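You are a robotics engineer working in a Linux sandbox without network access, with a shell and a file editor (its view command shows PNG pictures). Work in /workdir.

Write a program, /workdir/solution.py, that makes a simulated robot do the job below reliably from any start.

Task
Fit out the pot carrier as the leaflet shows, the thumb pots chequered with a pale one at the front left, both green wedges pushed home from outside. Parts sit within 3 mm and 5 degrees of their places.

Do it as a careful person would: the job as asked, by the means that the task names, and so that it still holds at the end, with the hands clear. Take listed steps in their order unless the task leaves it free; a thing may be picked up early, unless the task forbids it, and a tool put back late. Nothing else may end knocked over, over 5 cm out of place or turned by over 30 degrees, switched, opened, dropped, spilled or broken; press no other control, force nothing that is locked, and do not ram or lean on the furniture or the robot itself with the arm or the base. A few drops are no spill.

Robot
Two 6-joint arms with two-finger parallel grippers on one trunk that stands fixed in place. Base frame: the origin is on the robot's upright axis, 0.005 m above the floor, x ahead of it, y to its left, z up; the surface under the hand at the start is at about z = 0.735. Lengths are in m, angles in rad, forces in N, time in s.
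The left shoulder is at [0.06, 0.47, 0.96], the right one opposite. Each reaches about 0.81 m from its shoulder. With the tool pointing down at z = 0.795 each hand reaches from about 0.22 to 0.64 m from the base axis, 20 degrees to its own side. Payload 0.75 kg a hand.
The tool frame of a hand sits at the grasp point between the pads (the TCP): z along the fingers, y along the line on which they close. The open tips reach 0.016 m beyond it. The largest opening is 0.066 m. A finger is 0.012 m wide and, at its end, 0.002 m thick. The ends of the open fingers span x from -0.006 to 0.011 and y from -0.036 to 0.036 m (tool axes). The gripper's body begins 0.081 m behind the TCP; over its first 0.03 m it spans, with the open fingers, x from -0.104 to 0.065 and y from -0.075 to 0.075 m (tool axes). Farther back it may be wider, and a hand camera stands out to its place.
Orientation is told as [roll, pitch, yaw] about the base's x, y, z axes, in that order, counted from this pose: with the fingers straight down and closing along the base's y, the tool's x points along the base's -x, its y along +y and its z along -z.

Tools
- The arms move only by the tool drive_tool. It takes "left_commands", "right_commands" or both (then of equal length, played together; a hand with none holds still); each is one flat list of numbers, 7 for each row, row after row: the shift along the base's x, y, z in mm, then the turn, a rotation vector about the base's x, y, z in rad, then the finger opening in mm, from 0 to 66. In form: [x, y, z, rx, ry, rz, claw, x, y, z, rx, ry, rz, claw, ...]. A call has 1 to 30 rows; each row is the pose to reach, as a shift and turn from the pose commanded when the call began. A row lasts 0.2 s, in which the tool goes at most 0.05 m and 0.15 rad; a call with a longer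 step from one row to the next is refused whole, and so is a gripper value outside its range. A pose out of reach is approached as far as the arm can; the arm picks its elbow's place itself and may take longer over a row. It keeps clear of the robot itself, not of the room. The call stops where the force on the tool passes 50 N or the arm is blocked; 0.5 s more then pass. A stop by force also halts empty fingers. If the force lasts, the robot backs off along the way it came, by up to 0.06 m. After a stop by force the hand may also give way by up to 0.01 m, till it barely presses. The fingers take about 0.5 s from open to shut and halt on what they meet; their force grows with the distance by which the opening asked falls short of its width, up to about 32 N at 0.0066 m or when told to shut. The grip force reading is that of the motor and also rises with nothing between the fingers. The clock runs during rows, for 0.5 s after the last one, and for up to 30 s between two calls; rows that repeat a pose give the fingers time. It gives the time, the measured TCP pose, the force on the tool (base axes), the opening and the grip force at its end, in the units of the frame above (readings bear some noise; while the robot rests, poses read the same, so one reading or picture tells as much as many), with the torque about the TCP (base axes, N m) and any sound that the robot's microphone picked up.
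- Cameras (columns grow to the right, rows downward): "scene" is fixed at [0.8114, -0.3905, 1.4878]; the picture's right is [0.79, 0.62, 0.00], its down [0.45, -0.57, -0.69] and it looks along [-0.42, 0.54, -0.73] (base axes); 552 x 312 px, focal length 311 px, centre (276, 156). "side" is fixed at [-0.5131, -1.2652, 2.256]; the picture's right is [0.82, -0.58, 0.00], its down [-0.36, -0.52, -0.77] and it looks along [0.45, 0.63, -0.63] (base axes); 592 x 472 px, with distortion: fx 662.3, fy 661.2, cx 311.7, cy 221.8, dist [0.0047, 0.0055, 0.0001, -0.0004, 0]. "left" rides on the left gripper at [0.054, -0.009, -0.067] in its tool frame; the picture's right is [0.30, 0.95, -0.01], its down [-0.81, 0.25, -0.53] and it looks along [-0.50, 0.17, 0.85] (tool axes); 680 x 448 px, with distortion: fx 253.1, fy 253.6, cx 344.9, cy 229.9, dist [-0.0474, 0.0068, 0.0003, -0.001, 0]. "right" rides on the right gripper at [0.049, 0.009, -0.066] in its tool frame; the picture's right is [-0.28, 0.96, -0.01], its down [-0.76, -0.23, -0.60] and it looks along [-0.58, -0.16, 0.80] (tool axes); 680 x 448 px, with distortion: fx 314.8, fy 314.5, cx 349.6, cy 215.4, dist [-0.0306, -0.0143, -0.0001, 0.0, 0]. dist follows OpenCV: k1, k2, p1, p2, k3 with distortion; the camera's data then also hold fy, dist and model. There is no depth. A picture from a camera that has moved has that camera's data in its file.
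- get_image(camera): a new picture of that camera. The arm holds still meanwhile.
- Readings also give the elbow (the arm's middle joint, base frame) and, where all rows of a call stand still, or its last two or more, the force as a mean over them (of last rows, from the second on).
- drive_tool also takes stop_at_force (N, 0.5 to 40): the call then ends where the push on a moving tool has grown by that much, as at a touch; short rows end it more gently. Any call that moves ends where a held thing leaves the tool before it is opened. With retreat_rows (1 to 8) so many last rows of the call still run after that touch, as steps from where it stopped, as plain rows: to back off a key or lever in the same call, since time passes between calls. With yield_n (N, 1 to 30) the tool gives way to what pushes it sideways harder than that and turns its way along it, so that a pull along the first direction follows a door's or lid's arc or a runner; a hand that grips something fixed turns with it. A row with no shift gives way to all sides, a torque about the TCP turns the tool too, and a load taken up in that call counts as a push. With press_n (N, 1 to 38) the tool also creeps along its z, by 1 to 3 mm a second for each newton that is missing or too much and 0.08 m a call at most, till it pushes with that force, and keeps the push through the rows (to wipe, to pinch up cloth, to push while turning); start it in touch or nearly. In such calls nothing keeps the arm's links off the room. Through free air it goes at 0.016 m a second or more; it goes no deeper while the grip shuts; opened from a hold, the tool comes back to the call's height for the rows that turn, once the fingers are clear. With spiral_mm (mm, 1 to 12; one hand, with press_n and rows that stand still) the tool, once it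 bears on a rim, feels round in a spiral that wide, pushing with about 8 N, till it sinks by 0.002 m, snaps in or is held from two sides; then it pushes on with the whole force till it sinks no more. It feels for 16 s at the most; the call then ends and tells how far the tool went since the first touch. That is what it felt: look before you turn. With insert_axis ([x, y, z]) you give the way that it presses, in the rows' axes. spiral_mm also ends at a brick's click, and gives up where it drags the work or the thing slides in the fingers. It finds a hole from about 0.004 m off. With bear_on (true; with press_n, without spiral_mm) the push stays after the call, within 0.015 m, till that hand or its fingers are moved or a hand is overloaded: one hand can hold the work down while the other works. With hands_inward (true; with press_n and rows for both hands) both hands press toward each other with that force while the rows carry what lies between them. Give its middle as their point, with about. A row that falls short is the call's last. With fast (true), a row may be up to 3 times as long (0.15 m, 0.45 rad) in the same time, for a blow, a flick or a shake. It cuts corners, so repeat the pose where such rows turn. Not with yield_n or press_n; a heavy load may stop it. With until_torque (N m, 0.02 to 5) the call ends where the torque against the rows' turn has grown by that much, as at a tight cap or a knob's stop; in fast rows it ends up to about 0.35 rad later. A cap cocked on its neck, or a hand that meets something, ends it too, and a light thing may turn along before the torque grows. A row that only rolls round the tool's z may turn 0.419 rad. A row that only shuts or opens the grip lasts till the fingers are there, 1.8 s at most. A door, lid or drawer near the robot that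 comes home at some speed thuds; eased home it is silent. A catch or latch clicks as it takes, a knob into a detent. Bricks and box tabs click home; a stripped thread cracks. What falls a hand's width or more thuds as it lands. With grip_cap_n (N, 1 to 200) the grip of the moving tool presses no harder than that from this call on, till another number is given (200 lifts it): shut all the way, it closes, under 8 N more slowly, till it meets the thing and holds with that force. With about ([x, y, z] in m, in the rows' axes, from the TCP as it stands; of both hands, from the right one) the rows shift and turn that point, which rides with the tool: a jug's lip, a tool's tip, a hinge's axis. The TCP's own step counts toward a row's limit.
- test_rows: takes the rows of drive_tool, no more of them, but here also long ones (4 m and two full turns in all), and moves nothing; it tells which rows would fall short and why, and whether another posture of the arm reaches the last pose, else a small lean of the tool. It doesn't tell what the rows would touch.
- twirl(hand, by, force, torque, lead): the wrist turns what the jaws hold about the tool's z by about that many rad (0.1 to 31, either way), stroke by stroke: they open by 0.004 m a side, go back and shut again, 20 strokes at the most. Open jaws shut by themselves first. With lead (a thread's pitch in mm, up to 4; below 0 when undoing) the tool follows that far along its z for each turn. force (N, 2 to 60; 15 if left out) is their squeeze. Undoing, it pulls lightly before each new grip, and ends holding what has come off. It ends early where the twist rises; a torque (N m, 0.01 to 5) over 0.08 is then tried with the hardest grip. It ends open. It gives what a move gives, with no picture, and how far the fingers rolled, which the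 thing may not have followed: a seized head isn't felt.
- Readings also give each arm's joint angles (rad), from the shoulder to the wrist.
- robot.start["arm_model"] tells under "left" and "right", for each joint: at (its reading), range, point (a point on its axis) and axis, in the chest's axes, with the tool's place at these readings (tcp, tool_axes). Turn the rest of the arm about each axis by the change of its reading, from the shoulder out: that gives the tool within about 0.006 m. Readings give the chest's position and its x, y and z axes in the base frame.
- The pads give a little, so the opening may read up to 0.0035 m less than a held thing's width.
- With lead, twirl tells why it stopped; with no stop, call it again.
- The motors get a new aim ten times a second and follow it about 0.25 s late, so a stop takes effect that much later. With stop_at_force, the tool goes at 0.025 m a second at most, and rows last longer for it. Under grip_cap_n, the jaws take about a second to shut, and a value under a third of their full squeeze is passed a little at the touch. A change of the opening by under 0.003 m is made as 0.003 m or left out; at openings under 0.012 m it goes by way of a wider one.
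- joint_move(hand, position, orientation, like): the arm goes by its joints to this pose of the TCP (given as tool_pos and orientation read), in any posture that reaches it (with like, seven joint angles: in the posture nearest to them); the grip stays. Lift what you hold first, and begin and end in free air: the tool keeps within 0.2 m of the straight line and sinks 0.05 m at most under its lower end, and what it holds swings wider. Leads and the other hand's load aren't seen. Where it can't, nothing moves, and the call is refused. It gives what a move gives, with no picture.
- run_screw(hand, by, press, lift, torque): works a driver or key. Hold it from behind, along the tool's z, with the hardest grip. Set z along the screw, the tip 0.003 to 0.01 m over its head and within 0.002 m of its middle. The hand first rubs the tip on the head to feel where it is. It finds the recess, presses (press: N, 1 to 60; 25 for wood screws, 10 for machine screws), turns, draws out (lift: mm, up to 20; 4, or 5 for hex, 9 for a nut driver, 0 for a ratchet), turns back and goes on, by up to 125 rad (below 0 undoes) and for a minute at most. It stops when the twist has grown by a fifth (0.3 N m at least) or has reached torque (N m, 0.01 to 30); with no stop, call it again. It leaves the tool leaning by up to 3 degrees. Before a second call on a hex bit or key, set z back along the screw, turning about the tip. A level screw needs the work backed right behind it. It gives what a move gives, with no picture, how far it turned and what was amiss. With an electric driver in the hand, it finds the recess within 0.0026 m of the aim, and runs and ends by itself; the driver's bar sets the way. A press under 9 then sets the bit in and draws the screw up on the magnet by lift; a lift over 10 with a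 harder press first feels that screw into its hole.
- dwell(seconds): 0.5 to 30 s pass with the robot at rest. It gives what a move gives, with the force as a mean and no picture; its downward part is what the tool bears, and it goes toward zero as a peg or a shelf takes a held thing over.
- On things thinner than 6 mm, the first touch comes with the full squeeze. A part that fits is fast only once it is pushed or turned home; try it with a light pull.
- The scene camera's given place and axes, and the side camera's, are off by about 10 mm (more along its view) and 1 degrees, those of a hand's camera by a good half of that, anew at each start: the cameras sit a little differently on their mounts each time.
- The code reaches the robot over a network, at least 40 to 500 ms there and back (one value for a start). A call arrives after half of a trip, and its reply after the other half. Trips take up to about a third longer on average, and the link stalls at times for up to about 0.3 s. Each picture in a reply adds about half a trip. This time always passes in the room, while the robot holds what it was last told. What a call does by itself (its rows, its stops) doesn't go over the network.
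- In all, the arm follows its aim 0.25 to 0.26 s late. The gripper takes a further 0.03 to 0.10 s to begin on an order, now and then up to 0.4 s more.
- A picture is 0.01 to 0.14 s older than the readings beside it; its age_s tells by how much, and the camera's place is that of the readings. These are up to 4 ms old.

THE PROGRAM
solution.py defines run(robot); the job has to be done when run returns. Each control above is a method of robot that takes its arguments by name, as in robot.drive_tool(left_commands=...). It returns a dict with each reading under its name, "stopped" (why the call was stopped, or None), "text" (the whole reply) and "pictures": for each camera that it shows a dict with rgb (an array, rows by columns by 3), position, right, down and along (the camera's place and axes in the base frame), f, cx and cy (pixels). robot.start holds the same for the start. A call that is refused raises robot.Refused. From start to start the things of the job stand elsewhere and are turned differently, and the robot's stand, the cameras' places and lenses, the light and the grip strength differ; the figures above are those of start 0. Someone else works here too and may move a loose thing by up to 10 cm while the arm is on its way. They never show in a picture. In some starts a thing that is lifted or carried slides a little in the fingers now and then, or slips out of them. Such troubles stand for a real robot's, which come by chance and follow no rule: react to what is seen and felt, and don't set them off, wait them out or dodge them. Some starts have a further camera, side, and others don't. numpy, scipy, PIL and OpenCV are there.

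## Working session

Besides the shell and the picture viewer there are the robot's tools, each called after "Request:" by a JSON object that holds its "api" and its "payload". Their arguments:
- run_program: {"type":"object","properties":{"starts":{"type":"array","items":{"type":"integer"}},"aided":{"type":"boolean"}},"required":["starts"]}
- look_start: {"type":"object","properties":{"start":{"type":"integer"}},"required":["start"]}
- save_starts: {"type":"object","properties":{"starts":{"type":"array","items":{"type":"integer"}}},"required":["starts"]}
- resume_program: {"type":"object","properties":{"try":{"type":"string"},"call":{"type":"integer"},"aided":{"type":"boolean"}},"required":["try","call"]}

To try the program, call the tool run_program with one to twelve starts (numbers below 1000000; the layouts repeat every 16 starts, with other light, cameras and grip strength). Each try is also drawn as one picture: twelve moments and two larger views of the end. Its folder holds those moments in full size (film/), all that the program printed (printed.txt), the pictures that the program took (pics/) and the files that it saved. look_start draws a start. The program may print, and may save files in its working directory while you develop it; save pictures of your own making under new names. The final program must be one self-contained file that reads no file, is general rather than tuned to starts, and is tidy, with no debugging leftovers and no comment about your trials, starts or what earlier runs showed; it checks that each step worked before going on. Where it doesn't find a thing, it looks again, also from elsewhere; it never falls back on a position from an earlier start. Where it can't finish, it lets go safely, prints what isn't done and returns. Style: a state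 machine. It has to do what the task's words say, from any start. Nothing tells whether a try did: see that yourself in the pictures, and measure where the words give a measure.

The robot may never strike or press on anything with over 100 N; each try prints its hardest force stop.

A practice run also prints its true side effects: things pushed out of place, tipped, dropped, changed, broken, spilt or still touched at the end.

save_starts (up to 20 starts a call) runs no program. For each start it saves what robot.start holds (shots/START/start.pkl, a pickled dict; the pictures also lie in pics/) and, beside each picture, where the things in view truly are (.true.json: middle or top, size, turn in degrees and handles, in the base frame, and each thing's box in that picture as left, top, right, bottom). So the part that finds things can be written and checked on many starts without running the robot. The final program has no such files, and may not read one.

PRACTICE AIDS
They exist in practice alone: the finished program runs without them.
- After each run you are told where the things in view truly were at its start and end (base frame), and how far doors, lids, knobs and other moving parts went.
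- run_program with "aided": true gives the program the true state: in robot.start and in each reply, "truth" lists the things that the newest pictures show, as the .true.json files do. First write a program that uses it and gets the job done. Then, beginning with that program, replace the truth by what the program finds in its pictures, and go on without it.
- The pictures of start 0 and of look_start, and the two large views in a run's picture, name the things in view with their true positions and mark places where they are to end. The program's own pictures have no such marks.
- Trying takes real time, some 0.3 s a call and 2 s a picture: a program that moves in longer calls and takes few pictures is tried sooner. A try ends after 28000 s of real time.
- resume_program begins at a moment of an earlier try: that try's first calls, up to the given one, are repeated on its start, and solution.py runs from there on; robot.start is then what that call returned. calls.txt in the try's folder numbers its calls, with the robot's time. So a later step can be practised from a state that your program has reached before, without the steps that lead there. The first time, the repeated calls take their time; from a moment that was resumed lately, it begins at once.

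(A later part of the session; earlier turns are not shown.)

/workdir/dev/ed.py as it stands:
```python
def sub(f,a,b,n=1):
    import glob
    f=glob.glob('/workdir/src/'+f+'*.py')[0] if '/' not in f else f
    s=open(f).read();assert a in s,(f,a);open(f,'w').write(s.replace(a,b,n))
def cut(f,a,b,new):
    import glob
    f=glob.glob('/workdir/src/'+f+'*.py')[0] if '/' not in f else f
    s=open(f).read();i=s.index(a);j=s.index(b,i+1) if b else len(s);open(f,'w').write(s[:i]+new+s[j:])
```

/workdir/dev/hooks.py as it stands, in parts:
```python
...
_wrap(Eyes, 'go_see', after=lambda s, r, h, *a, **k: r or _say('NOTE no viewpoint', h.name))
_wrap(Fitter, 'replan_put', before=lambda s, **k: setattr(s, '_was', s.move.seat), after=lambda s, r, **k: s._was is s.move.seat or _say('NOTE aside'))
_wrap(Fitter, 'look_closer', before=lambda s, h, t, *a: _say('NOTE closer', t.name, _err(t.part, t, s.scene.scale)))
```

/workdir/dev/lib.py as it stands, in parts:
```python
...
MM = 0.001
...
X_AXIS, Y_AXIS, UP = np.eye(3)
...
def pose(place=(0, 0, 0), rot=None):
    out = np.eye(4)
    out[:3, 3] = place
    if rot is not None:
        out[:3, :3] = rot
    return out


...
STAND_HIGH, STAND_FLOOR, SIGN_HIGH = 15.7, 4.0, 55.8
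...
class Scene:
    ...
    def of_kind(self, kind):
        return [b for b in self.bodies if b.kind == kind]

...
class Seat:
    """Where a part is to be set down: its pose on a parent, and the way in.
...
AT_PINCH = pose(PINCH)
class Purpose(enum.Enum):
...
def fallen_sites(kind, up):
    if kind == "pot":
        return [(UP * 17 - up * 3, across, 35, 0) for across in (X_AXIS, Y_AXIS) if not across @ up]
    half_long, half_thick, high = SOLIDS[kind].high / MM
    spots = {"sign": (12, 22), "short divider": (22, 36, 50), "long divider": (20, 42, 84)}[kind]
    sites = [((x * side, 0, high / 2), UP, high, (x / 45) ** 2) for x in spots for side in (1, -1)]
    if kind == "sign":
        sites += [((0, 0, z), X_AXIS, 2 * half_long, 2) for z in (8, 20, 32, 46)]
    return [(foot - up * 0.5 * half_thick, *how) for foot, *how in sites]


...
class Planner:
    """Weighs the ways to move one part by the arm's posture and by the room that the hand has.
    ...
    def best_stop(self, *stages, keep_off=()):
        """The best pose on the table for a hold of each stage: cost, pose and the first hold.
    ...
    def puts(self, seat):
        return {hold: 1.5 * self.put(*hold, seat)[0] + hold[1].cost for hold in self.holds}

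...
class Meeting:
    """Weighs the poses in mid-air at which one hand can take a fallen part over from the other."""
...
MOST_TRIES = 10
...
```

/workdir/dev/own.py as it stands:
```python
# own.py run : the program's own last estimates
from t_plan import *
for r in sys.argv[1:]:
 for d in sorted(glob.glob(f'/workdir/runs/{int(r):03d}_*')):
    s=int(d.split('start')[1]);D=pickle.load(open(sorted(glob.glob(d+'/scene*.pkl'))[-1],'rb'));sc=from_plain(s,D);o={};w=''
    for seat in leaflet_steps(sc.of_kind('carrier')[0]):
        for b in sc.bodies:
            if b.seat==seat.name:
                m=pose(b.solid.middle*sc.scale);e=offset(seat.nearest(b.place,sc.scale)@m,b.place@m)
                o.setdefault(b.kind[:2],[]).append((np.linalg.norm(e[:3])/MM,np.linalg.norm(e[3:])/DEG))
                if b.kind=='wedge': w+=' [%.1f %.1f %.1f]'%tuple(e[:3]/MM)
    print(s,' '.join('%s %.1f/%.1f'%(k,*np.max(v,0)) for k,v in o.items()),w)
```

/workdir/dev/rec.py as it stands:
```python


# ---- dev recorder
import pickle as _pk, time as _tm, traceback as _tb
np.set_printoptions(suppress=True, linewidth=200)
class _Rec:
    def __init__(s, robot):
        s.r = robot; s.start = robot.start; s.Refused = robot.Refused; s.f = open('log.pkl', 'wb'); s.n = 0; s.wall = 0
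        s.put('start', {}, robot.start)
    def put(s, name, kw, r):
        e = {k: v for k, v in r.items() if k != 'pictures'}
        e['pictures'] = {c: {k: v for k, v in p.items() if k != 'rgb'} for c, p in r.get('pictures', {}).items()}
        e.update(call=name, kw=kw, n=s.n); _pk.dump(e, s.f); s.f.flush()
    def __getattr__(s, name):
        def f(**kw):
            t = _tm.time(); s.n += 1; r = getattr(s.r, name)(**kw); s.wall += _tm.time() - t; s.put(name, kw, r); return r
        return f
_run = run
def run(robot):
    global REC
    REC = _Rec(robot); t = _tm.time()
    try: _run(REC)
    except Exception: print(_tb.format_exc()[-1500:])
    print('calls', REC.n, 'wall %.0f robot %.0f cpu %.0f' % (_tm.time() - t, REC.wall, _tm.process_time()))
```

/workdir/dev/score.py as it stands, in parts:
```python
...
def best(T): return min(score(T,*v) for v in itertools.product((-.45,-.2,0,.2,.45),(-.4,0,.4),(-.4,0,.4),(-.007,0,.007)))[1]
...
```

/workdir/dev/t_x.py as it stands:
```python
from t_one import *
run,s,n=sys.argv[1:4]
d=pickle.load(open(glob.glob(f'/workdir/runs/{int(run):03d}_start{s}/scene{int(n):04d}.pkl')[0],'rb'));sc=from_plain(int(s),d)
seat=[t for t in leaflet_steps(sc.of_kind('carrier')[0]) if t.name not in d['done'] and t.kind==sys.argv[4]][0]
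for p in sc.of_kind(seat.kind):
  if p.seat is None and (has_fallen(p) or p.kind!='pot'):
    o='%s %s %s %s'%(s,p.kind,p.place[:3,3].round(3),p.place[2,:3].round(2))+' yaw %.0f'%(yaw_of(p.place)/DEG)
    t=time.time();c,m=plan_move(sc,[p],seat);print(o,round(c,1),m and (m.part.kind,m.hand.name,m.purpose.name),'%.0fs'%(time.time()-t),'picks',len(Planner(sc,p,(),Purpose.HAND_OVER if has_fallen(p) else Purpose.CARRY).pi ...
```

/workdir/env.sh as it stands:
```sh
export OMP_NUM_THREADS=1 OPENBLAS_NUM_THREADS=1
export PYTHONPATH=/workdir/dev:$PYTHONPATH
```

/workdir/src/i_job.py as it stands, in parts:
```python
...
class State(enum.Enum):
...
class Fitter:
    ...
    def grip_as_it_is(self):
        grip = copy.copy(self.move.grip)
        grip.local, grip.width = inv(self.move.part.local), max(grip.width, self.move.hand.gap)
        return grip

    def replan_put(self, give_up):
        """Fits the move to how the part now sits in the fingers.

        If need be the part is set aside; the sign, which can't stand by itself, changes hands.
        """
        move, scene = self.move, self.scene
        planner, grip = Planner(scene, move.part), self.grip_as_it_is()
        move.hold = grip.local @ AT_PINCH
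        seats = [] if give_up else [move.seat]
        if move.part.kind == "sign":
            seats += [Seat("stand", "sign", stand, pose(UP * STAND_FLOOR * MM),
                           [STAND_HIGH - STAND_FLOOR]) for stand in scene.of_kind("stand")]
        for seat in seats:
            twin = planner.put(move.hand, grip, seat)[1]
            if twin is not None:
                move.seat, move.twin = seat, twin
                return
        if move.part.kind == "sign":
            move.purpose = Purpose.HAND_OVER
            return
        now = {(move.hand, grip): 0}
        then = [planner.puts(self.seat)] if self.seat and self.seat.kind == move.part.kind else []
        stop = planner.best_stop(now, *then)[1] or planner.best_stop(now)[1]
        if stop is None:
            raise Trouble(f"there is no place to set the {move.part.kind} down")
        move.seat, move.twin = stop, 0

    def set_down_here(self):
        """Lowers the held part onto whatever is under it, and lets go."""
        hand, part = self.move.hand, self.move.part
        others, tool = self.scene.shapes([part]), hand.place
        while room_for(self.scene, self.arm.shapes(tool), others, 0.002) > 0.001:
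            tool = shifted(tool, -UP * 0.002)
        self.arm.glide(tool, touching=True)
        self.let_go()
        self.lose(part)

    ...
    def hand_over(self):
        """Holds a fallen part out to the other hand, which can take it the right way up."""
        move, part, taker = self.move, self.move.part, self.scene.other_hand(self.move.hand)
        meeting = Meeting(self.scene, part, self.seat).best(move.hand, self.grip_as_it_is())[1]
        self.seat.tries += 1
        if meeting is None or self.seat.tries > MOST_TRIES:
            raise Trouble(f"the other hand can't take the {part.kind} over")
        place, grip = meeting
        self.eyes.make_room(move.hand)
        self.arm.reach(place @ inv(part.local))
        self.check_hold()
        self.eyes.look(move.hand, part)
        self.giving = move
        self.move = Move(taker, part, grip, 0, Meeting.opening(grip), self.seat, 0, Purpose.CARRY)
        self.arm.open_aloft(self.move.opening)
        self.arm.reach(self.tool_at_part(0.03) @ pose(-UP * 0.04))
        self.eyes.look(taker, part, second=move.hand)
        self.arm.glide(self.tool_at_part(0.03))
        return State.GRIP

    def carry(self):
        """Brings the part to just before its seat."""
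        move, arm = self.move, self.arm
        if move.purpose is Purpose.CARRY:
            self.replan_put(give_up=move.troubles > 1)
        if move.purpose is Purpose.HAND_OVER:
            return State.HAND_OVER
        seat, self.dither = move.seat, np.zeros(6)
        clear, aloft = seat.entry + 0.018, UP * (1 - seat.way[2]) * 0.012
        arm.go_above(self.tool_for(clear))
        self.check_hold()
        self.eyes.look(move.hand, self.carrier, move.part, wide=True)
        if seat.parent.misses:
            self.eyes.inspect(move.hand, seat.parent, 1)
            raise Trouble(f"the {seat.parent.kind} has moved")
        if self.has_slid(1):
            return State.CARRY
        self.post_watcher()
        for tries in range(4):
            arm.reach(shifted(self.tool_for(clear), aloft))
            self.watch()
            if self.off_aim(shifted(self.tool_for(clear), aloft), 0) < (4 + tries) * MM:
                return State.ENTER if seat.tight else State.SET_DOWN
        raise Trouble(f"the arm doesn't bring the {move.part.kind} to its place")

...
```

View /workdir/v/a.png

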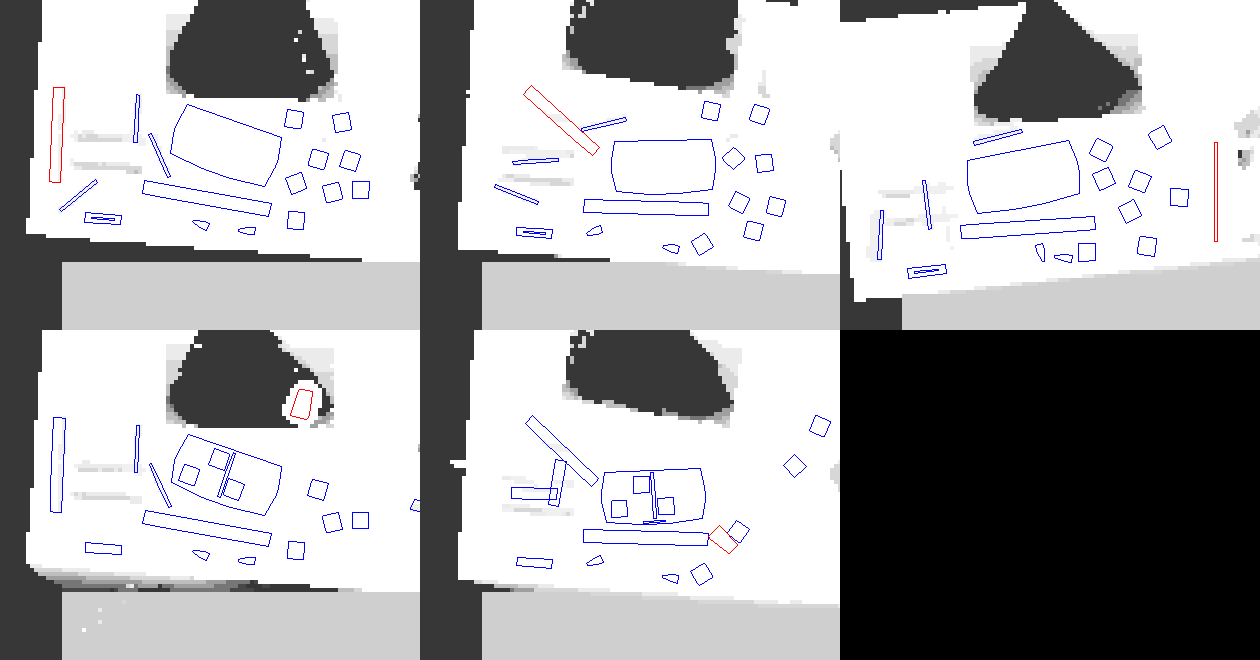

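```bash
cd /workdir && . env.sh && python3 - <<'E'
import sys; sys.path.insert(0,'dev')
from ed import *
sub('g_','''    return [(foot - up * 0.5 * half_thick, *how) for foot, *how in sites]
''','''    return [(foot - up * depth * half_thick, across, width, cost + 4 * (0.5 - depth))
            for foot, across, width, cost in sites for depth in (0.5, 0.1)]
''')
cut('i_','''    def replan_put(self, give_up):''','''    def set_down_here''','''    def replan_put(self):
        """Fits the move to how the part now sits in the fingers; False if it has to change hands.

        A part that can't reach its seat, or keeps giving trouble, is set aside for a new grip.
        """
        move, scene = self.move, self.scene
        planner, grip = Planner(scene, move.part), self.grip_as_it_is()
        move.hold = grip.local @ AT_PINCH
        seats = [move.seat] if move.troubles < 2 else []
        if move.part.kind == "sign":
            seats += [Seat("stand", "sign", stand, pose(UP * STAND_FLOOR * MM),
                           [STAND_HIGH - STAND_FLOOR]) for stand in scene.of_kind("stand")]
        for seat in seats:
            twin = planner.put(move.hand, grip, seat)[1]
            if twin is not None:
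                move.seat, move.twin = seat, twin
                return True
        if move.part.kind == "sign":
            return False
        stages = [{(move.hand, grip): 0}]
        if self.seat.kind == move.part.kind and move.troubles < 3:
            stages.append(planner.puts(self.seat))
        stop = planner.best_stop(*stages)[1]
        if stop:
            move.seat, move.twin = stop, 0
        return stop is not None

''')
sub('i_','''        if move.purpose is Purpose.CARRY:
            self.replan_put(give_up=move.troubles > 1)
        if move.purpose is Purpose.HAND_OVER:
            return State.HAND_OVER
''','''        if move.purpose is Purpose.HAND_OVER or not self.replan_put():
            return State.HAND_OVER
''')
sub('i_','''"""Holds a fallen part out to the other hand, which can take it the right way up."""''','''"""Holds the part out to the other hand, which can take it with a better grip."""''')
E
python3 dev/build.py dev/hooks.py dev/rec.py; cd dev; python3 t_x.py 21 73 66 "long divider"; grep -n "self.seat\b" ../src/i_job.py
```

```text
73 long divider [0.629 0.357 0.745] [-0.    0.99 -0.1 ] yaw -132 6.0 ('long divider', 'left', 'HAND_OVER') 5s picks 46 wall [ 0.09  1.    0.   -0.66]
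36:        self.carrier = self.carrier_place = self.seat = self.move = self.giving = self.watcher = None
235:        if self.seat.kind == move.part.kind and move.troubles < 3:
236:            stages.append(planner.puts(self.seat))
277:        seat = self.seat = next((seat for seat in self.seats if seat not in self.done), None)
425:        meeting = Meeting(self.scene, part, self.seat).best(move.hand, self.grip_as_it_is())[1]
426:        self.seat.tries += 1
427:        if meeting is None or self.seat.tries > MOST_TRIES:
435:        self.move = Move(taker, part, grip, 0, Meeting.opening(grip), self.seat, 0, Purpose.CARRY)
469:            self.hover(5 * MM, 0.8 * MM if seat is self.seat else 3 * MM)
473:                if seat is not self.seat or self.is_home(move.part, seat, 0.7 + 0.1 * tries):
537:        if seat is self.seat:
```

```bash
cd /workdir && . env.sh && python3 - <<'E'
import sys; sys.path.insert(0,'dev')
from ed import *
sub('i_','''        meeting = Meeting(self.scene, part, self.seat).best(move.hand, self.grip_as_it_is())[1]
        self.seat.tries += 1
        if meeting is None or self.seat.tries > MOST_TRIES:
''','''        self.seat.tries += 1
        is_due = part.kind == self.seat.kind and self.seat.tries <= MOST_TRIES
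        meeting = is_due and Meeting(self.scene, part, self.seat).best(move.hand, self.grip_as_it_is())[1]
        if not meeting:
''')
sub('/workdir/dev/hooks.py',"before=lambda s, **k: setattr(s, '_was', s.move.seat), after=lambda s, r, **k:","before=lambda s: setattr(s, '_was', s.move.seat), after=lambda s, r:")
E
python3 dev/build.py dev/hooks.py dev/rec.py
```

```text
(no output)
```

Request:
{"api": "run_program", "payload": {"starts": [96,97,98,99,100,101,102,103], "aided": true}}

```text
start 96: the program ran to its end; ended at 1517 s after 832 calls; force stops 0; side effects: none; picture: runs/024_start96/film.png
truly, at the start (base frame, m): pot carrier middle [0.472, 0.152, 0.812], turned -90.0 degrees; long divider middle [0.451, 0.384, 0.754], turned 1.0 degrees; black sign middle [0.284, 0.447, 0.766], turned -89.0 degrees; short divider middle [0.332, 0.482, 0.75], turned 118.0 degrees; short divider middle [0.634, 0.538, 0.75], turned -79.0 degrees; short divider middle [0.595, 0.262, 0.75], turned -81.0 degrees; pale thumb pot middle [0.291, -0.017, 0.769], turned -68.0 degrees; dark thumb pot middle [0.57, -0.071, 0.769], turned -164.0 degrees; dark thumb pot middle [0.403, -0.127, 0.769], turned -84.0 degrees; pale thumb pot middle [0.407, -0.048, 0.769], turned -67.0 degrees; pale thumb pot middle [0.475, -0.122, 0.769], turned -89.0 degrees; dark thumb pot middle [0.474, -0.028, 0.769], turned -89.0 degrees; dark thumb pot middle [0.61, -0.156, 0.769], turned -42.0 degrees; pale thumb pot middle [0.318, -0.135, 0.769], turned 77.0 degrees; carrier handle middle [0.359, 0.172, 0.741], turned -86.0 degrees; locking wedge middle [0.291, 0.239, 0.739], turned -98.0 degrees
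truly, at the end (base frame, m): pot carrier middle [0.472, 0.145, 0.812], turned -89.0 degrees; long divider middle [0.477, 0.146, 0.758], turned -89.0 degrees; black sign middle [0.408, 0.145, 0.77], turned -89.0 degrees; short divider middle [0.477, 0.145, 0.758], turned 1.0 degrees; short divider middle [0.478, 0.084, 0.758], turned -179.0 degrees; short divider middle [0.475, 0.206, 0.758], turned 1.0 degrees; pale thumb pot middle [0.444, 0.237, 0.776], turned 90.0 degrees; dark thumb pot middle [0.447, 0.052, 0.776], turned -90.0 degrees; dark thumb pot middle [0.505, 0.237, 0.776], turned 90.0 degrees; pale thumb pot middle [0.506, 0.177, 0.776], turned 91.0 degrees; pale thumb pot middle [0.51, 0.056, 0.776], turned -91.0 degrees; dark thumb pot middle [0.446, 0.174, 0.776], turned -90.0 degrees; dark thumb pot middle [0.506, 0.115, 0.776], turned -90.0 degrees; pale thumb pot middle [0.447, 0.114, 0.776], turned 91.0 degrees; carrier handle middle [0.476, 0.145, 0.863], turned -89.0 degrees; locking wedge middle [0.478, 0.014, 0.873], turned 90.0 degrees
The pot carrier is fitted out.
calls 832 wall 1523 robot 1309 cpu 150

start 97: the program ran to its end; ended at 2165 s after 1175 calls; force stops 0; side effects: none; picture: runs/024_start97/film.png
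truly, at the start (base frame, m): pot carrier middle [0.541, 0.16, 0.811], turned -91.0 degrees; long divider middle [0.547, 0.396, 0.755], turned -5.0 degrees; black sign middle [0.389, 0.477, 0.767], turned -95.0 degrees; short divider middle [0.674, 0.356, 0.751], turned -8.0 degrees; short divider middle [0.759, 0.445, 0.751], turned 170.0 degrees; short divider middle [0.645, 0.495, 0.751], turned -77.0 degrees; pale thumb pot middle [0.542, -0.193, 0.769], turned -88.0 degrees; dark thumb pot middle [0.338, -0.078, 0.769], turned -103.0 degrees; dark thumb pot middle [0.472, -0.163, 0.769], turned -90.0 degrees; pale thumb pot middle [0.476, -0.069, 0.769], turned -109.0 degrees; pale thumb pot middle [0.528, -0.017, 0.769], turned -1.0 degrees; dark thumb pot middle [0.393, 0.001, 0.769], turned 68.0 degrees; dark thumb pot middle [0.591, -0.088, 0.769], turned -96.0 degrees; pale thumb pot middle [0.641, -0.002, 0.769], turned -86.0 degrees; carrier handle middle [0.429, 0.205, 0.742], turned -92.0 degrees; locking wedge middle [0.516, 0.352, 0.741], turned -83.0 degrees
truly, at the end (base frame, m): pot carrier middle [0.533, 0.135, 0.811], turned 24.0 degrees; long divider middle [0.531, 0.139, 0.759], turned 24.0 degrees; black sign middle [0.558, 0.077, 0.771], turned 24.0 degrees; short divider middle [0.532, 0.139, 0.759], turned 114.0 degrees; short divider middle [0.585, 0.163, 0.759], turned -66.0 degrees; short divider middle [0.477, 0.115, 0.759], turned -66.0 degrees; pale thumb pot middle [0.461, 0.069, 0.777], turned -153.0 degrees; dark thumb pot middle [0.527, 0.097, 0.777], turned -156.0 degrees; dark thumb pot middle [0.556, 0.175, 0.777], turned -156.0 degrees; pale thumb pot middle [0.503, 0.15, 0.777], turned 24.0 degrees; pale thumb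 pot middle [0.58, 0.121, 0.777], turned 24.0 degrees; dark thumb pot middle [0.437, 0.122, 0.777], turned 27.0 degrees; dark thumb pot middle [0.633, 0.146, 0.777], turned 23.0 degrees; pale thumb pot middle [0.609, 0.199, 0.777], turned -156.0 degrees; carrier handle middle [0.531, 0.139, 0.861], turned 24.0 degrees; locking wedge middle [0.648, 0.192, 0.871], turned -157.0 degrees
grip: the pot has moved
grip: the wedge has moved
enter: the wedge has slid in the fingers
lift: the wedge has slid in the fingers
carry: the carrier has moved
review: the sign doesn't show in its seat
There is no way left to fit the sign.
Not done: sign
calls 1175 wall 2329 robot 1988 cpu 265

start 98: the program ran to its end; ended at 869 s after 482 calls; force stops 0; side effects: none; picture: runs/024_start98/film.png
truly, at the start (base frame, m): pot carrier middle [0.471, 0.221, 0.825], turned -118.0 degrees; long divider middle [0.45, 0.425, 0.767], turned -7.0 degrees; black sign middle [0.294, 0.512, 0.78], turned -97.0 degrees; short divider middle [0.393, 0.476, 0.766], turned 176.0 degrees; short divider middle [0.615, 0.488, 0.763], turned -145.0 degrees; short divider middle [0.381, 0.587, 0.763], turned 114.0 degrees; pale thumb pot middle [0.554, -0.124, 0.782], turned -104.0 degrees; dark thumb pot middle [0.244, -0.094, 0.782], turned -140.0 degrees; dark thumb pot middle [0.347, -0.032, 0.782], turned -96.0 degrees; pale thumb pot middle [0.327, -0.11, 0.782], turned 168.0 degrees; pale thumb pot middle [0.409, -0.037, 0.782], turned -98.0 degrees; dark thumb pot middle [0.351, 0.036, 0.782], turned -110.0 degrees; dark thumb pot middle [0.246, 0.006, 0.782], turned -74.0 degrees; pale thumb pot middle [0.517, 0.051, 0.782], turned -83.0 degrees; carrier handle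 middle [0.325, 0.226, 0.754], turned -99.0 degrees; locking wedge middle [0.267, 0.285, 0.753], turned -94.0 degrees
truly, at the end (base frame, m): pot carrier middle [0.472, 0.218, 0.825], turned -117.0 degrees; long divider middle [0.476, 0.216, 0.771], turned 63.0 degrees; black sign middle [0.356, 0.089, 0.75], turned -83.0 degrees; short divider middle [0.448, 0.162, 0.771], turned 153.0 degrees; short divider middle [0.477, 0.216, 0.771], turned 153.0 degrees; short divider middle [0.503, 0.27, 0.771], turned 153.0 degrees; pale thumb pot middle [0.554, -0.124, 0.782], turned -104.0 degrees; dark thumb pot middle [0.244, -0.094, 0.782], turned -140.0 degrees; dark thumb pot middle [0.347, -0.032, 0.782], turned -96.0 degrees; pale thumb pot middle [0.327, -0.11, 0.782], turned 168.0 degrees; pale thumb pot middle [0.409, -0.037, 0.782], turned -98.0 degrees; dark thumb pot middle [0.35, 0.035, 0.782], turned -109.0 degrees; dark thumb pot middle [0.246, 0.006, 0.782], turned -74.0 degrees; pale thumb pot middle [0.517, 0.051, 0.782], turned -83.0 degrees; carrier handle middle [0.325, 0.226, 0.754], turned -99.0 degrees; locking wedge middle [0.267, 0.285, 0.753], turned -94.0 degrees
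enter: the sign has slid in the fingers
enter: the sign has slid in the fingers
carry: the left arm was stopped on its way
recover: the sign is not in the fingers
hand_over: the other hand can't take the sign over
hand_over: the other hand can't take the sign over
hand_over: the other hand can't take the sign over
hand_over: the other hand can't take the sign over
hand_over: the other hand can't take the sign over
There is no way left to fit the sign.
Not done: sign, pale pot 1 at the front, pale pot 2 at the back, pale pot 3 at the front, pale pot 4 at the back, dark pot 1 at the back, dark pot 2 at the front, dark pot 3 at the back, dark pot 4 at the front, handle, left wedge, right wedge
calls 482 wall 1149 robot 823 cpu 229

start 99: the program ran to its end; ended at 856 s after 445 calls; force stops 0; side effects: none; picture: runs/024_start99/film.png
truly, at the start (base frame, m): pot carrier middle [0.5, 0.206, 0.815], turned 77.0 degrees; long divider middle [0.456, 0.4, 0.756], turned -7.0 degrees; black sign middle [0.3, 0.487, 0.769], turned -97.0 degrees; short divider middle [0.461, 0.445, 0.756], turned -7.0 degrees; short divider middle [0.532, 0.526, 0.752], turned -95.0 degrees; short divider middle [0.348, 0.59, 0.752], turned 60.0 degrees; pale thumb pot middle [0.278, -0.003, 0.771], turned -102.0 degrees; dark thumb pot middle [0.242, -0.129, 0.771], turned -70.0 degrees; dark thumb pot middle [0.354, -0.117, 0.771], turned 132.0 degrees; pale thumb pot middle [0.52, -0.094, 0.771], turned -116.0 degrees; pale thumb pot middle [0.416, 0.02, 0.771], turned -85.0 degrees; dark thumb pot middle [0.438, -0.108, 0.771], turned -112.0 degrees; dark thumb pot middle [0.354, -0.018, 0.771], turned -102.0 degrees; pale thumb pot middle [0.515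, -0.178, 0.771], turned -109.0 degrees; carrier handle middle [0.356, 0.206, 0.743], turned -107.0 degrees; locking wedge middle [0.289, 0.331, 0.741], turned -84.0 degrees
truly, at the end (base frame, m): pot carrier middle [0.502, 0.204, 0.815], turned 78.0 degrees; long divider middle [0.497, 0.204, 0.76], turned -102.0 degrees; black sign middle [0.302, -0.082, 0.739], turned 131.0 degrees; short divider middle [0.498, 0.204, 0.76], turned -12.0 degrees; short divider middle [0.485, 0.144, 0.76], turned 168.0 degrees; short divider middle [0.511, 0.264, 0.76], turned -12.0 degrees; pale thumb pot middle [0.278, -0.003, 0.771], turned -102.0 degrees; dark thumb pot middle [0.242, -0.129, 0.771], turned -70.0 degrees; dark thumb pot middle [0.354, -0.117, 0.771], turned 132.0 degrees; pale thumb pot middle [0.52, -0.094, 0.771], turned -116.0 degrees; pale thumb pot middle [0.416, 0.02, 0.771], turned -85.0 degrees; dark thumb pot middle [0.438, -0.108, 0.771], turned -112.0 degrees; dark thumb pot middle [0.355, -0.017, 0.771], turned -99.0 degrees; pale thumb pot middle [0.515, -0.178, 0.771], turned -109.0 degrees; carrier handle middle [0.356, 0.206, 0.743], turned -107.0 degrees; locking wedge middle [0.289, 0.328, 0.741], turned -82.0 degrees
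carry: the left arm was stopped on its way
recover: the short divider is not in the fingers
lift: the short divider is not in the fingers
enter: the arm doesn't hold the sign steady
carry: the arm doesn't bring the sign to its place
carry: the left arm was stopped on its way
recover: the sign is not in the fingers
grip: the sign has moved
grip: the sign has moved
hand_over: the other hand can't take the sign over
hand_over: the other hand can't take the sign over
hand_over: the other hand can't take the sign over
hand_over: the other hand can't take the sign over
hand_over: the other hand can't take the sign over
There is no way left to fit the sign.
Not done: sign, pale pot 1 at the front, pale pot 2 at the back, pale pot 3 at the front, pale pot 4 at the back, dark pot 1 at the back, dark pot 2 at the front, dark pot 3 at the back, dark pot 4 at the front, handle, left wedge, right wedge
calls 445 wall 1085 robot 749 cpu 239

start 100: the program ran to its end; ended at 1965 s after 938 calls; force stops 0; side effects: none; picture: runs/024_start100/film.png
truly, at the start (base frame, m): pot carrier middle [0.551, 0.155, 0.814], turned -109.0 degrees; long divider middle [0.582, 0.557, 0.754], turned 178.0 degrees; black sign middle [0.372, 0.46, 0.77], turned -94.0 degrees; short divider middle [0.53, 0.319, 0.754], turned -156.0 degrees; short divider middle [0.622, 0.376, 0.756], turned -3.0 degrees; short divider middle [0.429, 0.521, 0.754], turned 129.0 degrees; pale thumb pot middle [0.612, -0.134, 0.772], turned -80.0 degrees; dark thumb pot middle [0.444, -0.182, 0.772], turned -90.0 degrees; dark thumb pot middle [0.521, -0.076, 0.772], turned -106.0 degrees; pale thumb pot middle [0.461, -0.022, 0.772], turned -70.0 degrees; pale thumb pot middle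 [0.517, -0.155, 0.772], turned -108.0 degrees; dark thumb pot middle [0.369, -0.021, 0.772], turned -93.0 degrees; dark thumb pot middle [0.438, -0.112, 0.772], turned -77.0 degrees; pale thumb pot middle [0.62, -0.016, 0.772], turned -99.0 degrees; carrier handle middle [0.423, 0.201, 0.745], turned -100.0 degrees; locking wedge middle [0.359, 0.216, 0.744], turned 68.0 degrees
truly, at the end (base frame, m): pot carrier middle [0.529, 0.178, 0.814], turned -106.0 degrees; long divider middle [0.534, 0.176, 0.762], turned 74.0 degrees; black sign middle [0.469, 0.194, 0.774], turned 74.0 degrees; short divider middle [0.534, 0.176, 0.762], turned 164.0 degrees; short divider middle [0.518, 0.119, 0.762], turned -16.0 degrees; short divider middle [0.549, 0.234, 0.762], turned -15.0 degrees; pale thumb pot middle [0.498, 0.156, 0.78], turned 74.0 degrees; dark thumb pot middle [0.554, 0.14, 0.78], turned -106.0 degrees; dark thumb pot middle [0.48, 0.099, 0.78], turned -105.0 degrees; pale thumb pot middle [0.571, 0.197, 0.78], turned 74.0 degrees; pale thumb pot middle [0.529, 0.269, 0.78], turned 72.0 degrees; dark thumb pot middle [0.587, 0.253, 0.78], turned 74.0 degrees; dark thumb pot middle [0.514, 0.212, 0.78], turned 74.0 degrees; pale thumb pot middle [0.538, 0.084, 0.78], turned -106.0 degrees; carrier handle middle [0.534, 0.176, 0.865], turned -106.0 degrees; locking wedge middle [0.498, 0.053, 0.875], turned 75.0 degrees
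The pot carrier is fitted out.
calls 938 wall 1961 robot 1706 cpu 188

start 101: the program ran to its end; ended at 1537 s after 977 calls; force stops 0; side effects: none; picture: runs/024_start101/film.png
truly, at the start (base frame, m): pot carrier middle [0.515, 0.149, 0.824], turned -98.0 degrees; long divider middle [0.512, 0.335, 0.765], turned -6.0 degrees; black sign middle [0.355, 0.418, 0.778], turned -96.0 degrees; short divider middle [0.609, 0.156, 0.761], turned -98.0 degrees; short divider middle [0.698, 0.359, 0.761], turned -115.0 degrees; short divider middle [0.546, 0.512, 0.761], turned 166.0 degrees; pale thumb pot middle [0.324, -0.107, 0.78], turned -98.0 degrees; dark thumb pot middle [0.572, -0.104, 0.78], turned -74.0 degrees; dark thumb pot middle [0.388, -0.176, 0.78], turned 62.0 degrees; pale thumb pot middle [0.4, -0.092, 0.78], turned -104.0 degrees; pale thumb pot middle [0.498, -0.059, 0.78], turned -127.0 degrees; dark thumb pot middle [0.504, -0.19, 0.78], turned -83.0 degrees; dark thumb pot middle [0.58, -0.208, 0.78], turned -123.0 degrees; pale thumb pot middle [0.398, -0.268, 0.78], turned -107.0 degrees; carrier handle middle [0.403, 0.132, 0.752], turned -95.0 degrees; locking wedge middle [0.319, 0.183, 0.75], turned -106.0 degrees
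truly, at the end (base frame, m): pot carrier middle [0.508, 0.137, 0.824], turned -92.0 degrees; long divider middle [0.513, 0.136, 0.769], turned -92.0 degrees; black sign middle [0.443, 0.138, 0.782], turned -92.0 degrees; short divider middle [0.51, 0.074, 0.769], turned -2.0 degrees; short divider middle [0.515, 0.198, 0.769], turned 178.0 degrees; short divider middle [0.513, 0.136, 0.769], turned 178.0 degrees; pale thumb pot middle [0.483, 0.231, 0.788], turned 88.0 degrees; dark thumb pot middle [0.479, 0.045, 0.788], turned -92.0 degrees; dark thumb pot middle [0.482, 0.168, 0.788], turned 87.0 degrees; pale thumb pot middle [0.545, 0.165, 0.788], turned -92.0 degrees; pale thumb pot middle [0.541, 0.041, 0.788], turned 88.0 degrees; dark thumb pot middle [0.547, 0.229, 0.788], turned 88.0 degrees; dark thumb pot middle [0.542, 0.104, 0.788], turned -92.0 degrees; pale thumb pot middle [0.482, 0.107, 0.788], turned -92.0 degrees; carrier handle middle [0.513, 0.137, 0.877], turned 88.0 degrees; locking wedge middle [0.518, 0.272, 0.887], turned -92.0 degrees
The pot carrier is fitted out.
calls 977 wall 1722 robot 1453 cpu 203

start 102: the program ran to its end; ended at 1813 s after 1017 calls; force stops 0; side effects: none; picture: runs/024_start102/film.png
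truly, at the start (base frame, m): pot carrier middle [0.563, 0.171, 0.82], turned -71.0 degrees; long divider middle [0.517, 0.353, 0.764], turned 0.0 degrees; black sign middle [0.352, 0.421, 0.776], turned -90.0 degrees; short divider middle [0.517, 0.398, 0.764], turned 0.0 degrees; short divider middle [0.517, 0.443, 0.764], turned 0.0 degrees; short divider middle [0.663, 0.475, 0.76], turned 110.0 degrees; pale thumb pot middle [0.508, -0.21, 0.778], turned -94.0 degrees; dark thumb pot middle [0.365, -0.069, 0.778], turned -102.0 degrees; dark thumb pot middle [0.54, -0.054, 0.778], turned -141.0 degrees; pale thumb pot middle [0.367, -0.157, 0.778], turned -85.0 degrees; pale thumb pot middle [0.432, -0.173, 0.778], turned -71.0 degrees; dark thumb pot middle [0.633, -0.025, 0.778], turned 88.0 degrees; dark thumb pot middle [0.623, -0.209, 0.778], turned -76.0 degrees; pale thumb pot middle [0.453, -0.073, 0.778], turned -86.0 degrees; carrier handle middle [0.402, 0.157, 0.751], turned -98.0 degrees; locking wedge middle [0.33, 0.149, 0.749], turned -118.0 degrees
truly, at the end (base frame, m): pot carrier middle [0.552, 0.15, 0.82], turned -76.0 degrees; long divider middle [0.556, 0.151, 0.767], turned 103.0 degrees; black sign middle [0.491, 0.135, 0.78], turned 103.0 degrees; short divider middle [0.542, 0.208, 0.767], turned -166.0 degrees; short divider middle [0.556, 0.151, 0.767], turned -167.0 degrees; short divider middle [0.57, 0.093, 0.767], turned -166.0 degrees; pale thumb pot middle [0.534, 0.115, 0.786], turned 104.0 degrees; dark thumb pot middle [0.564, 0.244, 0.786], turned 103.0 degrees; dark thumb pot middle [0.52, 0.173, 0.786], turned -76.0 degrees; pale thumb pot middle [0.578, 0.187, 0.786], turned -76.0 degrees; pale thumb pot middle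 [0.604, 0.072, 0.786], turned -76.0 degrees; dark thumb pot middle [0.547, 0.058, 0.786], turned -75.0 degrees; dark thumb pot middle [0.591, 0.129, 0.786], turned -77.0 degrees; pale thumb pot middle [0.507, 0.231, 0.786], turned 104.0 degrees; carrier handle middle [0.556, 0.152, 0.87], turned 104.0 degrees; locking wedge middle [0.526, 0.277, 0.88], turned -78.0 degrees
The pot carrier is fitted out.
calls 1017 wall 1885 robot 1665 cpu 167

start 103: the program ran to its end; ended at 1518 s after 787 calls; force stops 0; side effects: none; picture: runs/024_start103/film.png
truly, at the start (base frame, m): pot carrier middle [0.48, 0.163, 0.818], turned -91.0 degrees; long divider middle [0.49, 0.371, 0.764], turned -4.0 degrees; black sign middle [0.33, 0.449, 0.775], turned -94.0 degrees; short divider middle [0.411, 0.469, 0.76], turned 93.0 degrees; short divider middle [0.357, 0.508, 0.76], turned -72.0 degrees; short divider middle [0.61, 0.336, 0.76], turned 15.0 degrees; pale thumb pot middle [0.526, -0.174, 0.777], turned -100.0 degrees; dark thumb pot middle [0.376, -0.027, 0.777], turned -72.0 degrees; dark thumb pot middle [0.308, -0.04, 0.777], turned -89.0 degrees; pale thumb pot middle [0.451, -0.021, 0.777], turned -5.0 degrees; pale thumb pot middle [0.448, -0.133, 0.777], turned -120.0 degrees; dark thumb pot middle [0.513, -0.003, 0.777], turned -82.0 degrees; dark thumb pot middle [0.313, -0.106, 0.777], turned 127.0 degrees; pale thumb pot middle [0.548, -0.08, 0.777], turned -118.0 degrees; carrier handle middle [0.381, 0.173, 0.751], turned -93.0 degrees; locking wedge middle [0.323, 0.165, 0.75], turned -93.0 degrees
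truly, at the end (base frame, m): pot carrier middle [0.48, 0.162, 0.818], turned -91.0 degrees; long divider middle [0.484, 0.162, 0.767], turned -91.0 degrees; black sign middle [0.419, 0.163, 0.779], turned -90.0 degrees; short divider middle [0.485, 0.219, 0.767], turned 179.0 degrees; short divider middle [0.483, 0.104, 0.767], turned 179.0 degrees; short divider middle [0.484, 0.162, 0.767], turned -1.0 degrees; pale thumb pot middle [0.455, 0.133, 0.785], turned 89.0 degrees; dark thumb pot middle [0.457, 0.191, 0.785], turned 89.0 degrees; dark thumb pot middle [0.513, 0.131, 0.785], turned -91.0 degrees; pale thumb pot middle [0.457, 0.248, 0.785], turned 89.0 degrees; pale thumb pot middle [0.514, 0.19, 0.785], turned -91.0 degrees; dark thumb pot middle [0.454, 0.075, 0.785], turned -92.0 degrees; dark thumb pot middle [0.514, 0.247, 0.785], turned -92.0 degrees; pale thumb pot middle [0.512, 0.075, 0.785], turned -91.0 degrees; carrier handle middle [0.484, 0.162, 0.867], turned -91.0 degrees; locking wedge middle [0.481, 0.038, 0.877], turned 89.0 degrees
grip: the pot has moved
The pot carrier is fitted out.
calls 787 wall 1504 robot 1301 cpu 139
```

```bash
cd /workdir; awk '/PICK left wedge/{f=1} f' runs/024_start97/trace.txt | cut -c1-200 | grep -v "moved" | sed 's/cal[0-9/,r]* //; s/cpu.*//; s/  look//' | head -100
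```

```text
894 PICK left wedge -> left wedge left at [0.522 0.348 0.734] x -15 tilt 40 slack 0 open 45 
897  l lo!51/99 po!51/62 sh!70/26 tool[-116.2 -2.3 -138.6 | 0.4 0.9 -0.1]
899  l we75/263 tool[-16.6 4.8 -81.1 | -4.1 17.7 -6.7]
900 GRIP 
901  l we65/312 tool[-15.8 -2.8 -19.6 | 0.2 1.1 -0.4]
903  l we62/310 tool[-14.7 -2.7 -17.9 | 0.4 0.3 -0.1]
905  l we61/312 tool[-16.0 0.0 -18.8 | 0.1 0.2 0.2]
907  l we!55/257 tool[0.9 -1.3 0.3 | 0.3 0.4 -0.2]
907 RECOVER 
908 CHOOSE 
908 PICK left wedge -> left wedge left at [0.522 0.348 0.734] x -15 tilt 40 slack 0 open 45 
910  l we82/185 tool[111.7 -1.5 -133.5 | 0.6 -1.8 0.1]
911 GRIP 
912  l we73/342 tool[21.9 -3.1 -26.6 | 0.9 -0.8 0.4]
914  l we75/336 tool[15.0 -0.5 -19.1 | 0.3 -0.0 -0.1]
916  l we77/344 tool[-1.3 2.0 0.1 | 0.3 -0.1 -0.2]
918  l we78/344 tool[-1.4 1.8 0.1 | 0.1 -0.2 -0.5]
919 LIFT 
921  l we81/311 [-36.5 -9.0 -89.3 | 2.0 -1.1 8.2] in[1.3 0.3 1.4 | 0.3 1.3 0.9] gap 17.9
921 CARRY 
923  l ca89/418 we87/292 [-45.8 0.9 48.9 | -0.5 1.9 -0.3] in[1.4 0.3 1.3 | 0.0 1.2 0.8] gap 17.9 car 529.4 182.5 -91.4
927  l wel89/289,r83/104 [-46.8 0.2 17.2 | 0.0 2.6 -0.5] in[1.4 0.2 1.2 | -0.2 1.0 0.8] gap 17.9 car 529.4 182.4 -91.4
927 ENTER 
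931  l wer79/81,l90/277 [-27.6 -0.5 2.6 | -6.8 3.2 -0.3] in[1.7 -0.1 0.6 | -6.0 -0.1 -3.4] gap 17.9 car 529.3 182.4 -91.4
931 TROUBLE the wedge has slid in the fingers
931 RECOVER 
935  l ca85/386 we91/280 [-41.1 -2.1 48.7 | -7.7 3.1 -0.6] in[1.8 -0.1 0.6 | -6.4 -0.3 -3.6] gap 17.9 car 529.3 182.3 -91.4
935 CARRY 
937  l ca90/358 we88/279 [-45.0 1.8 52.1 | -0.1 2.3 -0.2] in[1.7 -0.2 0.6 | -6.5 -0.2 -3.7] gap 17.9 car 529.3 182.3 -91.4
941  l wer82/102,l88/279 [-44.8 3.0 13.8 | 6.7 1.3 0.5] in[1.6 -0.0 0.9 | -1.2 0.6 0.2] gap 17.9 car 529.2 182.3 -91.4
941 ENTER 
947  l wel87/288,r84/72 [-29.0 0.5 1.9 | 0.4 2.2 -0.1] in[1.7 -0.0 0.7 | -1.1 0.4 0.4] gap 17.9 car 529.2 182.3 -91.4
950  l wer82/70,l89/266 [-20.3 -0.7 0.7 | -5.1 4.4 -1.3] in[1.6 -0.3 0.8 | -5.8 -1.8 -2.2] gap 17.9 car 529.2 182.3 -91.4
950 FEED 
953  l wel96/182,r75/78 [-10.3 -0.5 0.6 | -0.3 1.2 0.4] in[1.7 -0.3 0.6 | -6.2 -2.1 -2.3] gap 17.9 car 529.6 181.5 -91.5
956  l car84/406,l88/300 wer90/77,l96/184 [-10.5 -0.8 0.8 | -0.2 -0.5 1.0] in[1.6 -0.3 0.8 | -6.4 -1.3 -2.4] gap 17.9 car 532.7 176.0 -91.4
959  l wel95/189,r77/78 [-10.2 -0.8 1.1 | -0.4 1.0 -0.5] in[1.7 -0.3 0.6 | -6.5 -1.6 -2.5] gap 17.9 car 532.7 175.9 -91.4
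962  l wer93/77,l97/180 [-10.1 -0.6 0.9 | -0.4 0.6 0.3] in[1.8 -0.4 0.5 | -6.7 -1.9 -2.6] gap 17.9 car 534.0 174.1 -91.7
965  l wel93/185,r78/78 [-10.0 -0.6 1.0 | -0.3 1.3 0.6] in[1.8 -0.4 0.5 | -6.9 -2.2 -2.7] gap 17.9 car 534.2 174.1 -91.8
968  l wel97/180,r76/78 [-10.1 -0.9 1.2 | -0.0 0.9 1.4] in[1.8 -0.4 0.4 | -7.0 -2.4 -2.6] gap 17.9 car 537.0 171.3 -91.8
971  l wel96/180,r77/78 [-10.1 -0.8 1.1 | -0.4 0.8 0.6] in[1.8 -0.4 0.4 | -7.0 -2.5 -2.6] gap 17.9 car 537.0 171.3 -91.8
974  l wel94/180,r77/79 [-10.0 -0.9 1.0 | -0.1 0.6 1.5] in[1.9 -0.4 0.4 | -7.0 -2.6 -2.6] gap 17.9 car 539.1 169.2 -92.1
977  l wer86/78,l95/192 [-9.9 -0.5 1.0 | -0.2 0.1 -0.3] in[1.7 -0.3 0.7 | -6.6 -2.1 -2.5] gap 17.9 car 539.1 169.1 -92.2
980  l car87/399,l86/296 wel97/178,r73/79 [-10.0 -0.6 0.9 | -0.3 0.4 0.2] in[1.7 -0.4 0.6 | -6.9 -2.4 -2.5] gap 17.9 car 540.1 168.2 -92.4
983  l wel95/185,r77/78 [-10.0 -0.8 1.1 | -0.1 1.0 0.7] in[1.8 -0.4 0.5 | -6.9 -2.6 -2.5] gap 17.9 car 540.1 168.3 -92.4
983 RELEASE 
986 CHECK 
988  l wer93/90,l86/246 [-9.7 -0.2 0.3 | -0.1 0.2 0.4] car 539.3 168.3 -91.3
988 NOTE closer left wedge [-9.7 -0.2 0.3 | -0.1 0.2 0.4]
991  l we88/254 [-9.7 -0.0 0.3 | 0.1 0.2 0.3]
993  l we92/263 [-9.7 0.0 0.2 | 0.4 0.1 0.3]
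993 CHOOSE 
993 PICK left wedge -> left wedge left at [0.543 0.305 0.865] x -15 tilt 0 slack 0 open 45 
995  l we90/244 tool[2.6 -0.4 -42.5 | 5.7 -2.7 1.6]
996 GRIP 
997  l we92/191 tool[0.1 1.5 -32.4 | -0.2 -0.6 0.1]
999  l we87/204 tool[0.3 -0.1 0.4 | -0.4 -0.0 0.3]
1000 LIFT 
1003  l wel90/245,r77/65 [-8.2 -1.0 0.2 | -1.1 -0.3 7.3] in[-1.2 1.6 -1.7 | 5.4 -2.7 -5.1] gap 22.1 car 542.2 169.1 -91.9
1003 TROUBLE the wedge has slid in the fingers
1003 RECOVER 
1007  l ca!28/118 ha!8/72 po!6/75 po!25/81 po!11/65 po!29/95 we!26/311 [-41.9 -4.2 41.7 | -2.1 0.4 6.5] in[-1.2 1.6 -1.7 | 5.4 -2.7 -5.1] gap 18.5 car 542.2 169.1 -91.9
1007 CARRY 
1009  l ca!50/101 ha!37/178 po!20/114 po!14/91 po!19/90 po!40/105 po!52/25 we72/315 [-43.6 -3.9 43.1 | 3.7 11.3 -1.4] in[-2.2 0.4 -1.3 | 1.1 6.2 -3.7] gap 18.5 car 542.2 169.1 -91.9
1011  l ca!8/408 ha!4/369 lo!22/118 po!16/165 po!22/345 po!3/363 po!30/94 po!14/136 po!14/147 po!14/368 po!9/299 sh!27/56 sh!12/125 sh!19/271 si!31/129 we!24/293
1013  l ca!10/398 ha!15/383 lo!26/116 po!30/84 po!13/352 po!11/303 po!27/165 po!37/171 po!11/173 po!21/389 sh!28/185 sh!22/48 sh!25/40 si!5/120 we!20/272
1013 RECOVER 
1014  l ca!11/402 ha!16/407 lo!25/132 po!38/48 po!12/352 po!11/299 po!25/165 po!35/171 po!10/160 po!19/389 sh!25/185 sh!19/48 sh!23/38 si!4/120 we80/161 [174.3 -94.5 68.2 | -17.1 11.0 119.5] in[
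1014 SEARCH 
1016  l ca!3/361 ha!10/367 lo!45/26 po!8/116 po!9/275 po!15/38 po!44/130 po!5/392 sh!6/74 si!0/53
1018  l ca!15/316 ha!7/194 lo!15/53 po!24/143 po!7/116 po!5/259 sh!25/29 sh!10/177 si!30/92
1020  l ca!10/382 ha!2/406 lo!29/68 po!24/200 po!19/128 po!20/62 po!1/115 po!28/323 sh!29/106 si!4/63
1023  l ca!7/369 ha!11/403 lo!9/56 po!25/368 po!20/122 po!4/115 po!10/305 po!29/257 po!0/166 sh!13/72 si!31/28
1023 SEARCH 
1025  l ca!6/231 ha!9/327 lo!13/119 po!28/36 po!27/328 po!0/48 po!0/362 sh!33/151 sh!3/177 si!30/180
1027  l ca!6/266 ha!7/262 lo!12/60 po!19/45 po!0/25 po!4/321 sh!14/55
1029  l ca!8/291 ha!3/216 lo!36/46 po!8/48 po!29/109 po!16/30 po!0/48 po!1/26 po!20/261 sh!23/75 si!7/92
1031  l ca!7/327 ha!7/420 lo!30/127 po!15/320 po!33/169 po!27/52 po!25/29 po!16/349 sh!4/153 sh!28/175 si!34/220
1031 CARRY 
1031 NOTE aside
1033  l we89/154 [1.3 2.4 182.0 | 0.0 -1.1 -2.2] in[-3.5 -0.1 1.4 | -0.5 44.5 -0.1] gap 17.9 car 512.8 142.7 -166.0
1035  l we84/155 [0.5 0.8 17.3 | 0.2 -0.4 0.0] in[-3.6 0.0 1.6 | -0.5 44.2 0.1] gap 17.9
1035 SET_DOWN 
1038  l we75/156 [1.3 0.8 5.1 | 0.2 -0.4 -0.3] in[-3.6 0.1 1.7 | -0.4 44.1 0.2] gap 17.9
1040  l we75/157 [1.4 0.7 2.0 | 0.2 -0.4 -0.3] in[-3.7 0.1 1.8 | -0.4 44.1 0.2] gap 17.9
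1042  l we71/156 [0.4 -0.1 5.0 | -0.0 -0.2 -0.1] in[-3.7 0.1 1.8 | -0.3 44.1 0.3] gap 17.9
1044  l we75/156 [0.5 0.0 1.7 | -0.0 -0.2 -0.1] in[-3.7 0.2 1.9 | -0.3 44.1 0.3] gap 17.9
1046  l we74/154 [0.9 0.2 5.7 | 0.1 -0.3 0.0] in[-3.7 0.2 1.9 | -0.3 44.0 0.4] gap 17.9
1048  l we74/153 [0.5 0.2 1.7 | 0.2 -0.4 0.0] in[-3.8 0.2 1.9 | -0.3 44.0 0.4] gap 17.9
1048 RELEASE 
1050 CHECK 
1051  l we89/313 [-0.7 -0.1 0.8 | 0.1 -0.8 0.7]
1051 CHOOSE 
1051 PICK left wedge -> left wedge left at [0.46  0.379 0.735] x -15 tilt 40 slack 0 open 45 
1054  l po!17/31 po!32/39 po!48/65 si!30/132 we95/176 tool[117.0 -4.7 -142.2 | 1.1 -0.5 0.3]
1055 GRIP 
1056  l we86/323 tool[20.2 -0.0 -23.6 | 0.3 -0.1 0.2]
1058  l we87/341 tool[-1.3 1.6 0.2 | 0.0 -0.2 -0.6]
1060  l we87/341 tool[-1.5 0.9 0.3 | 0.2 -0.0 -0.4]
1061 LIFT 
```

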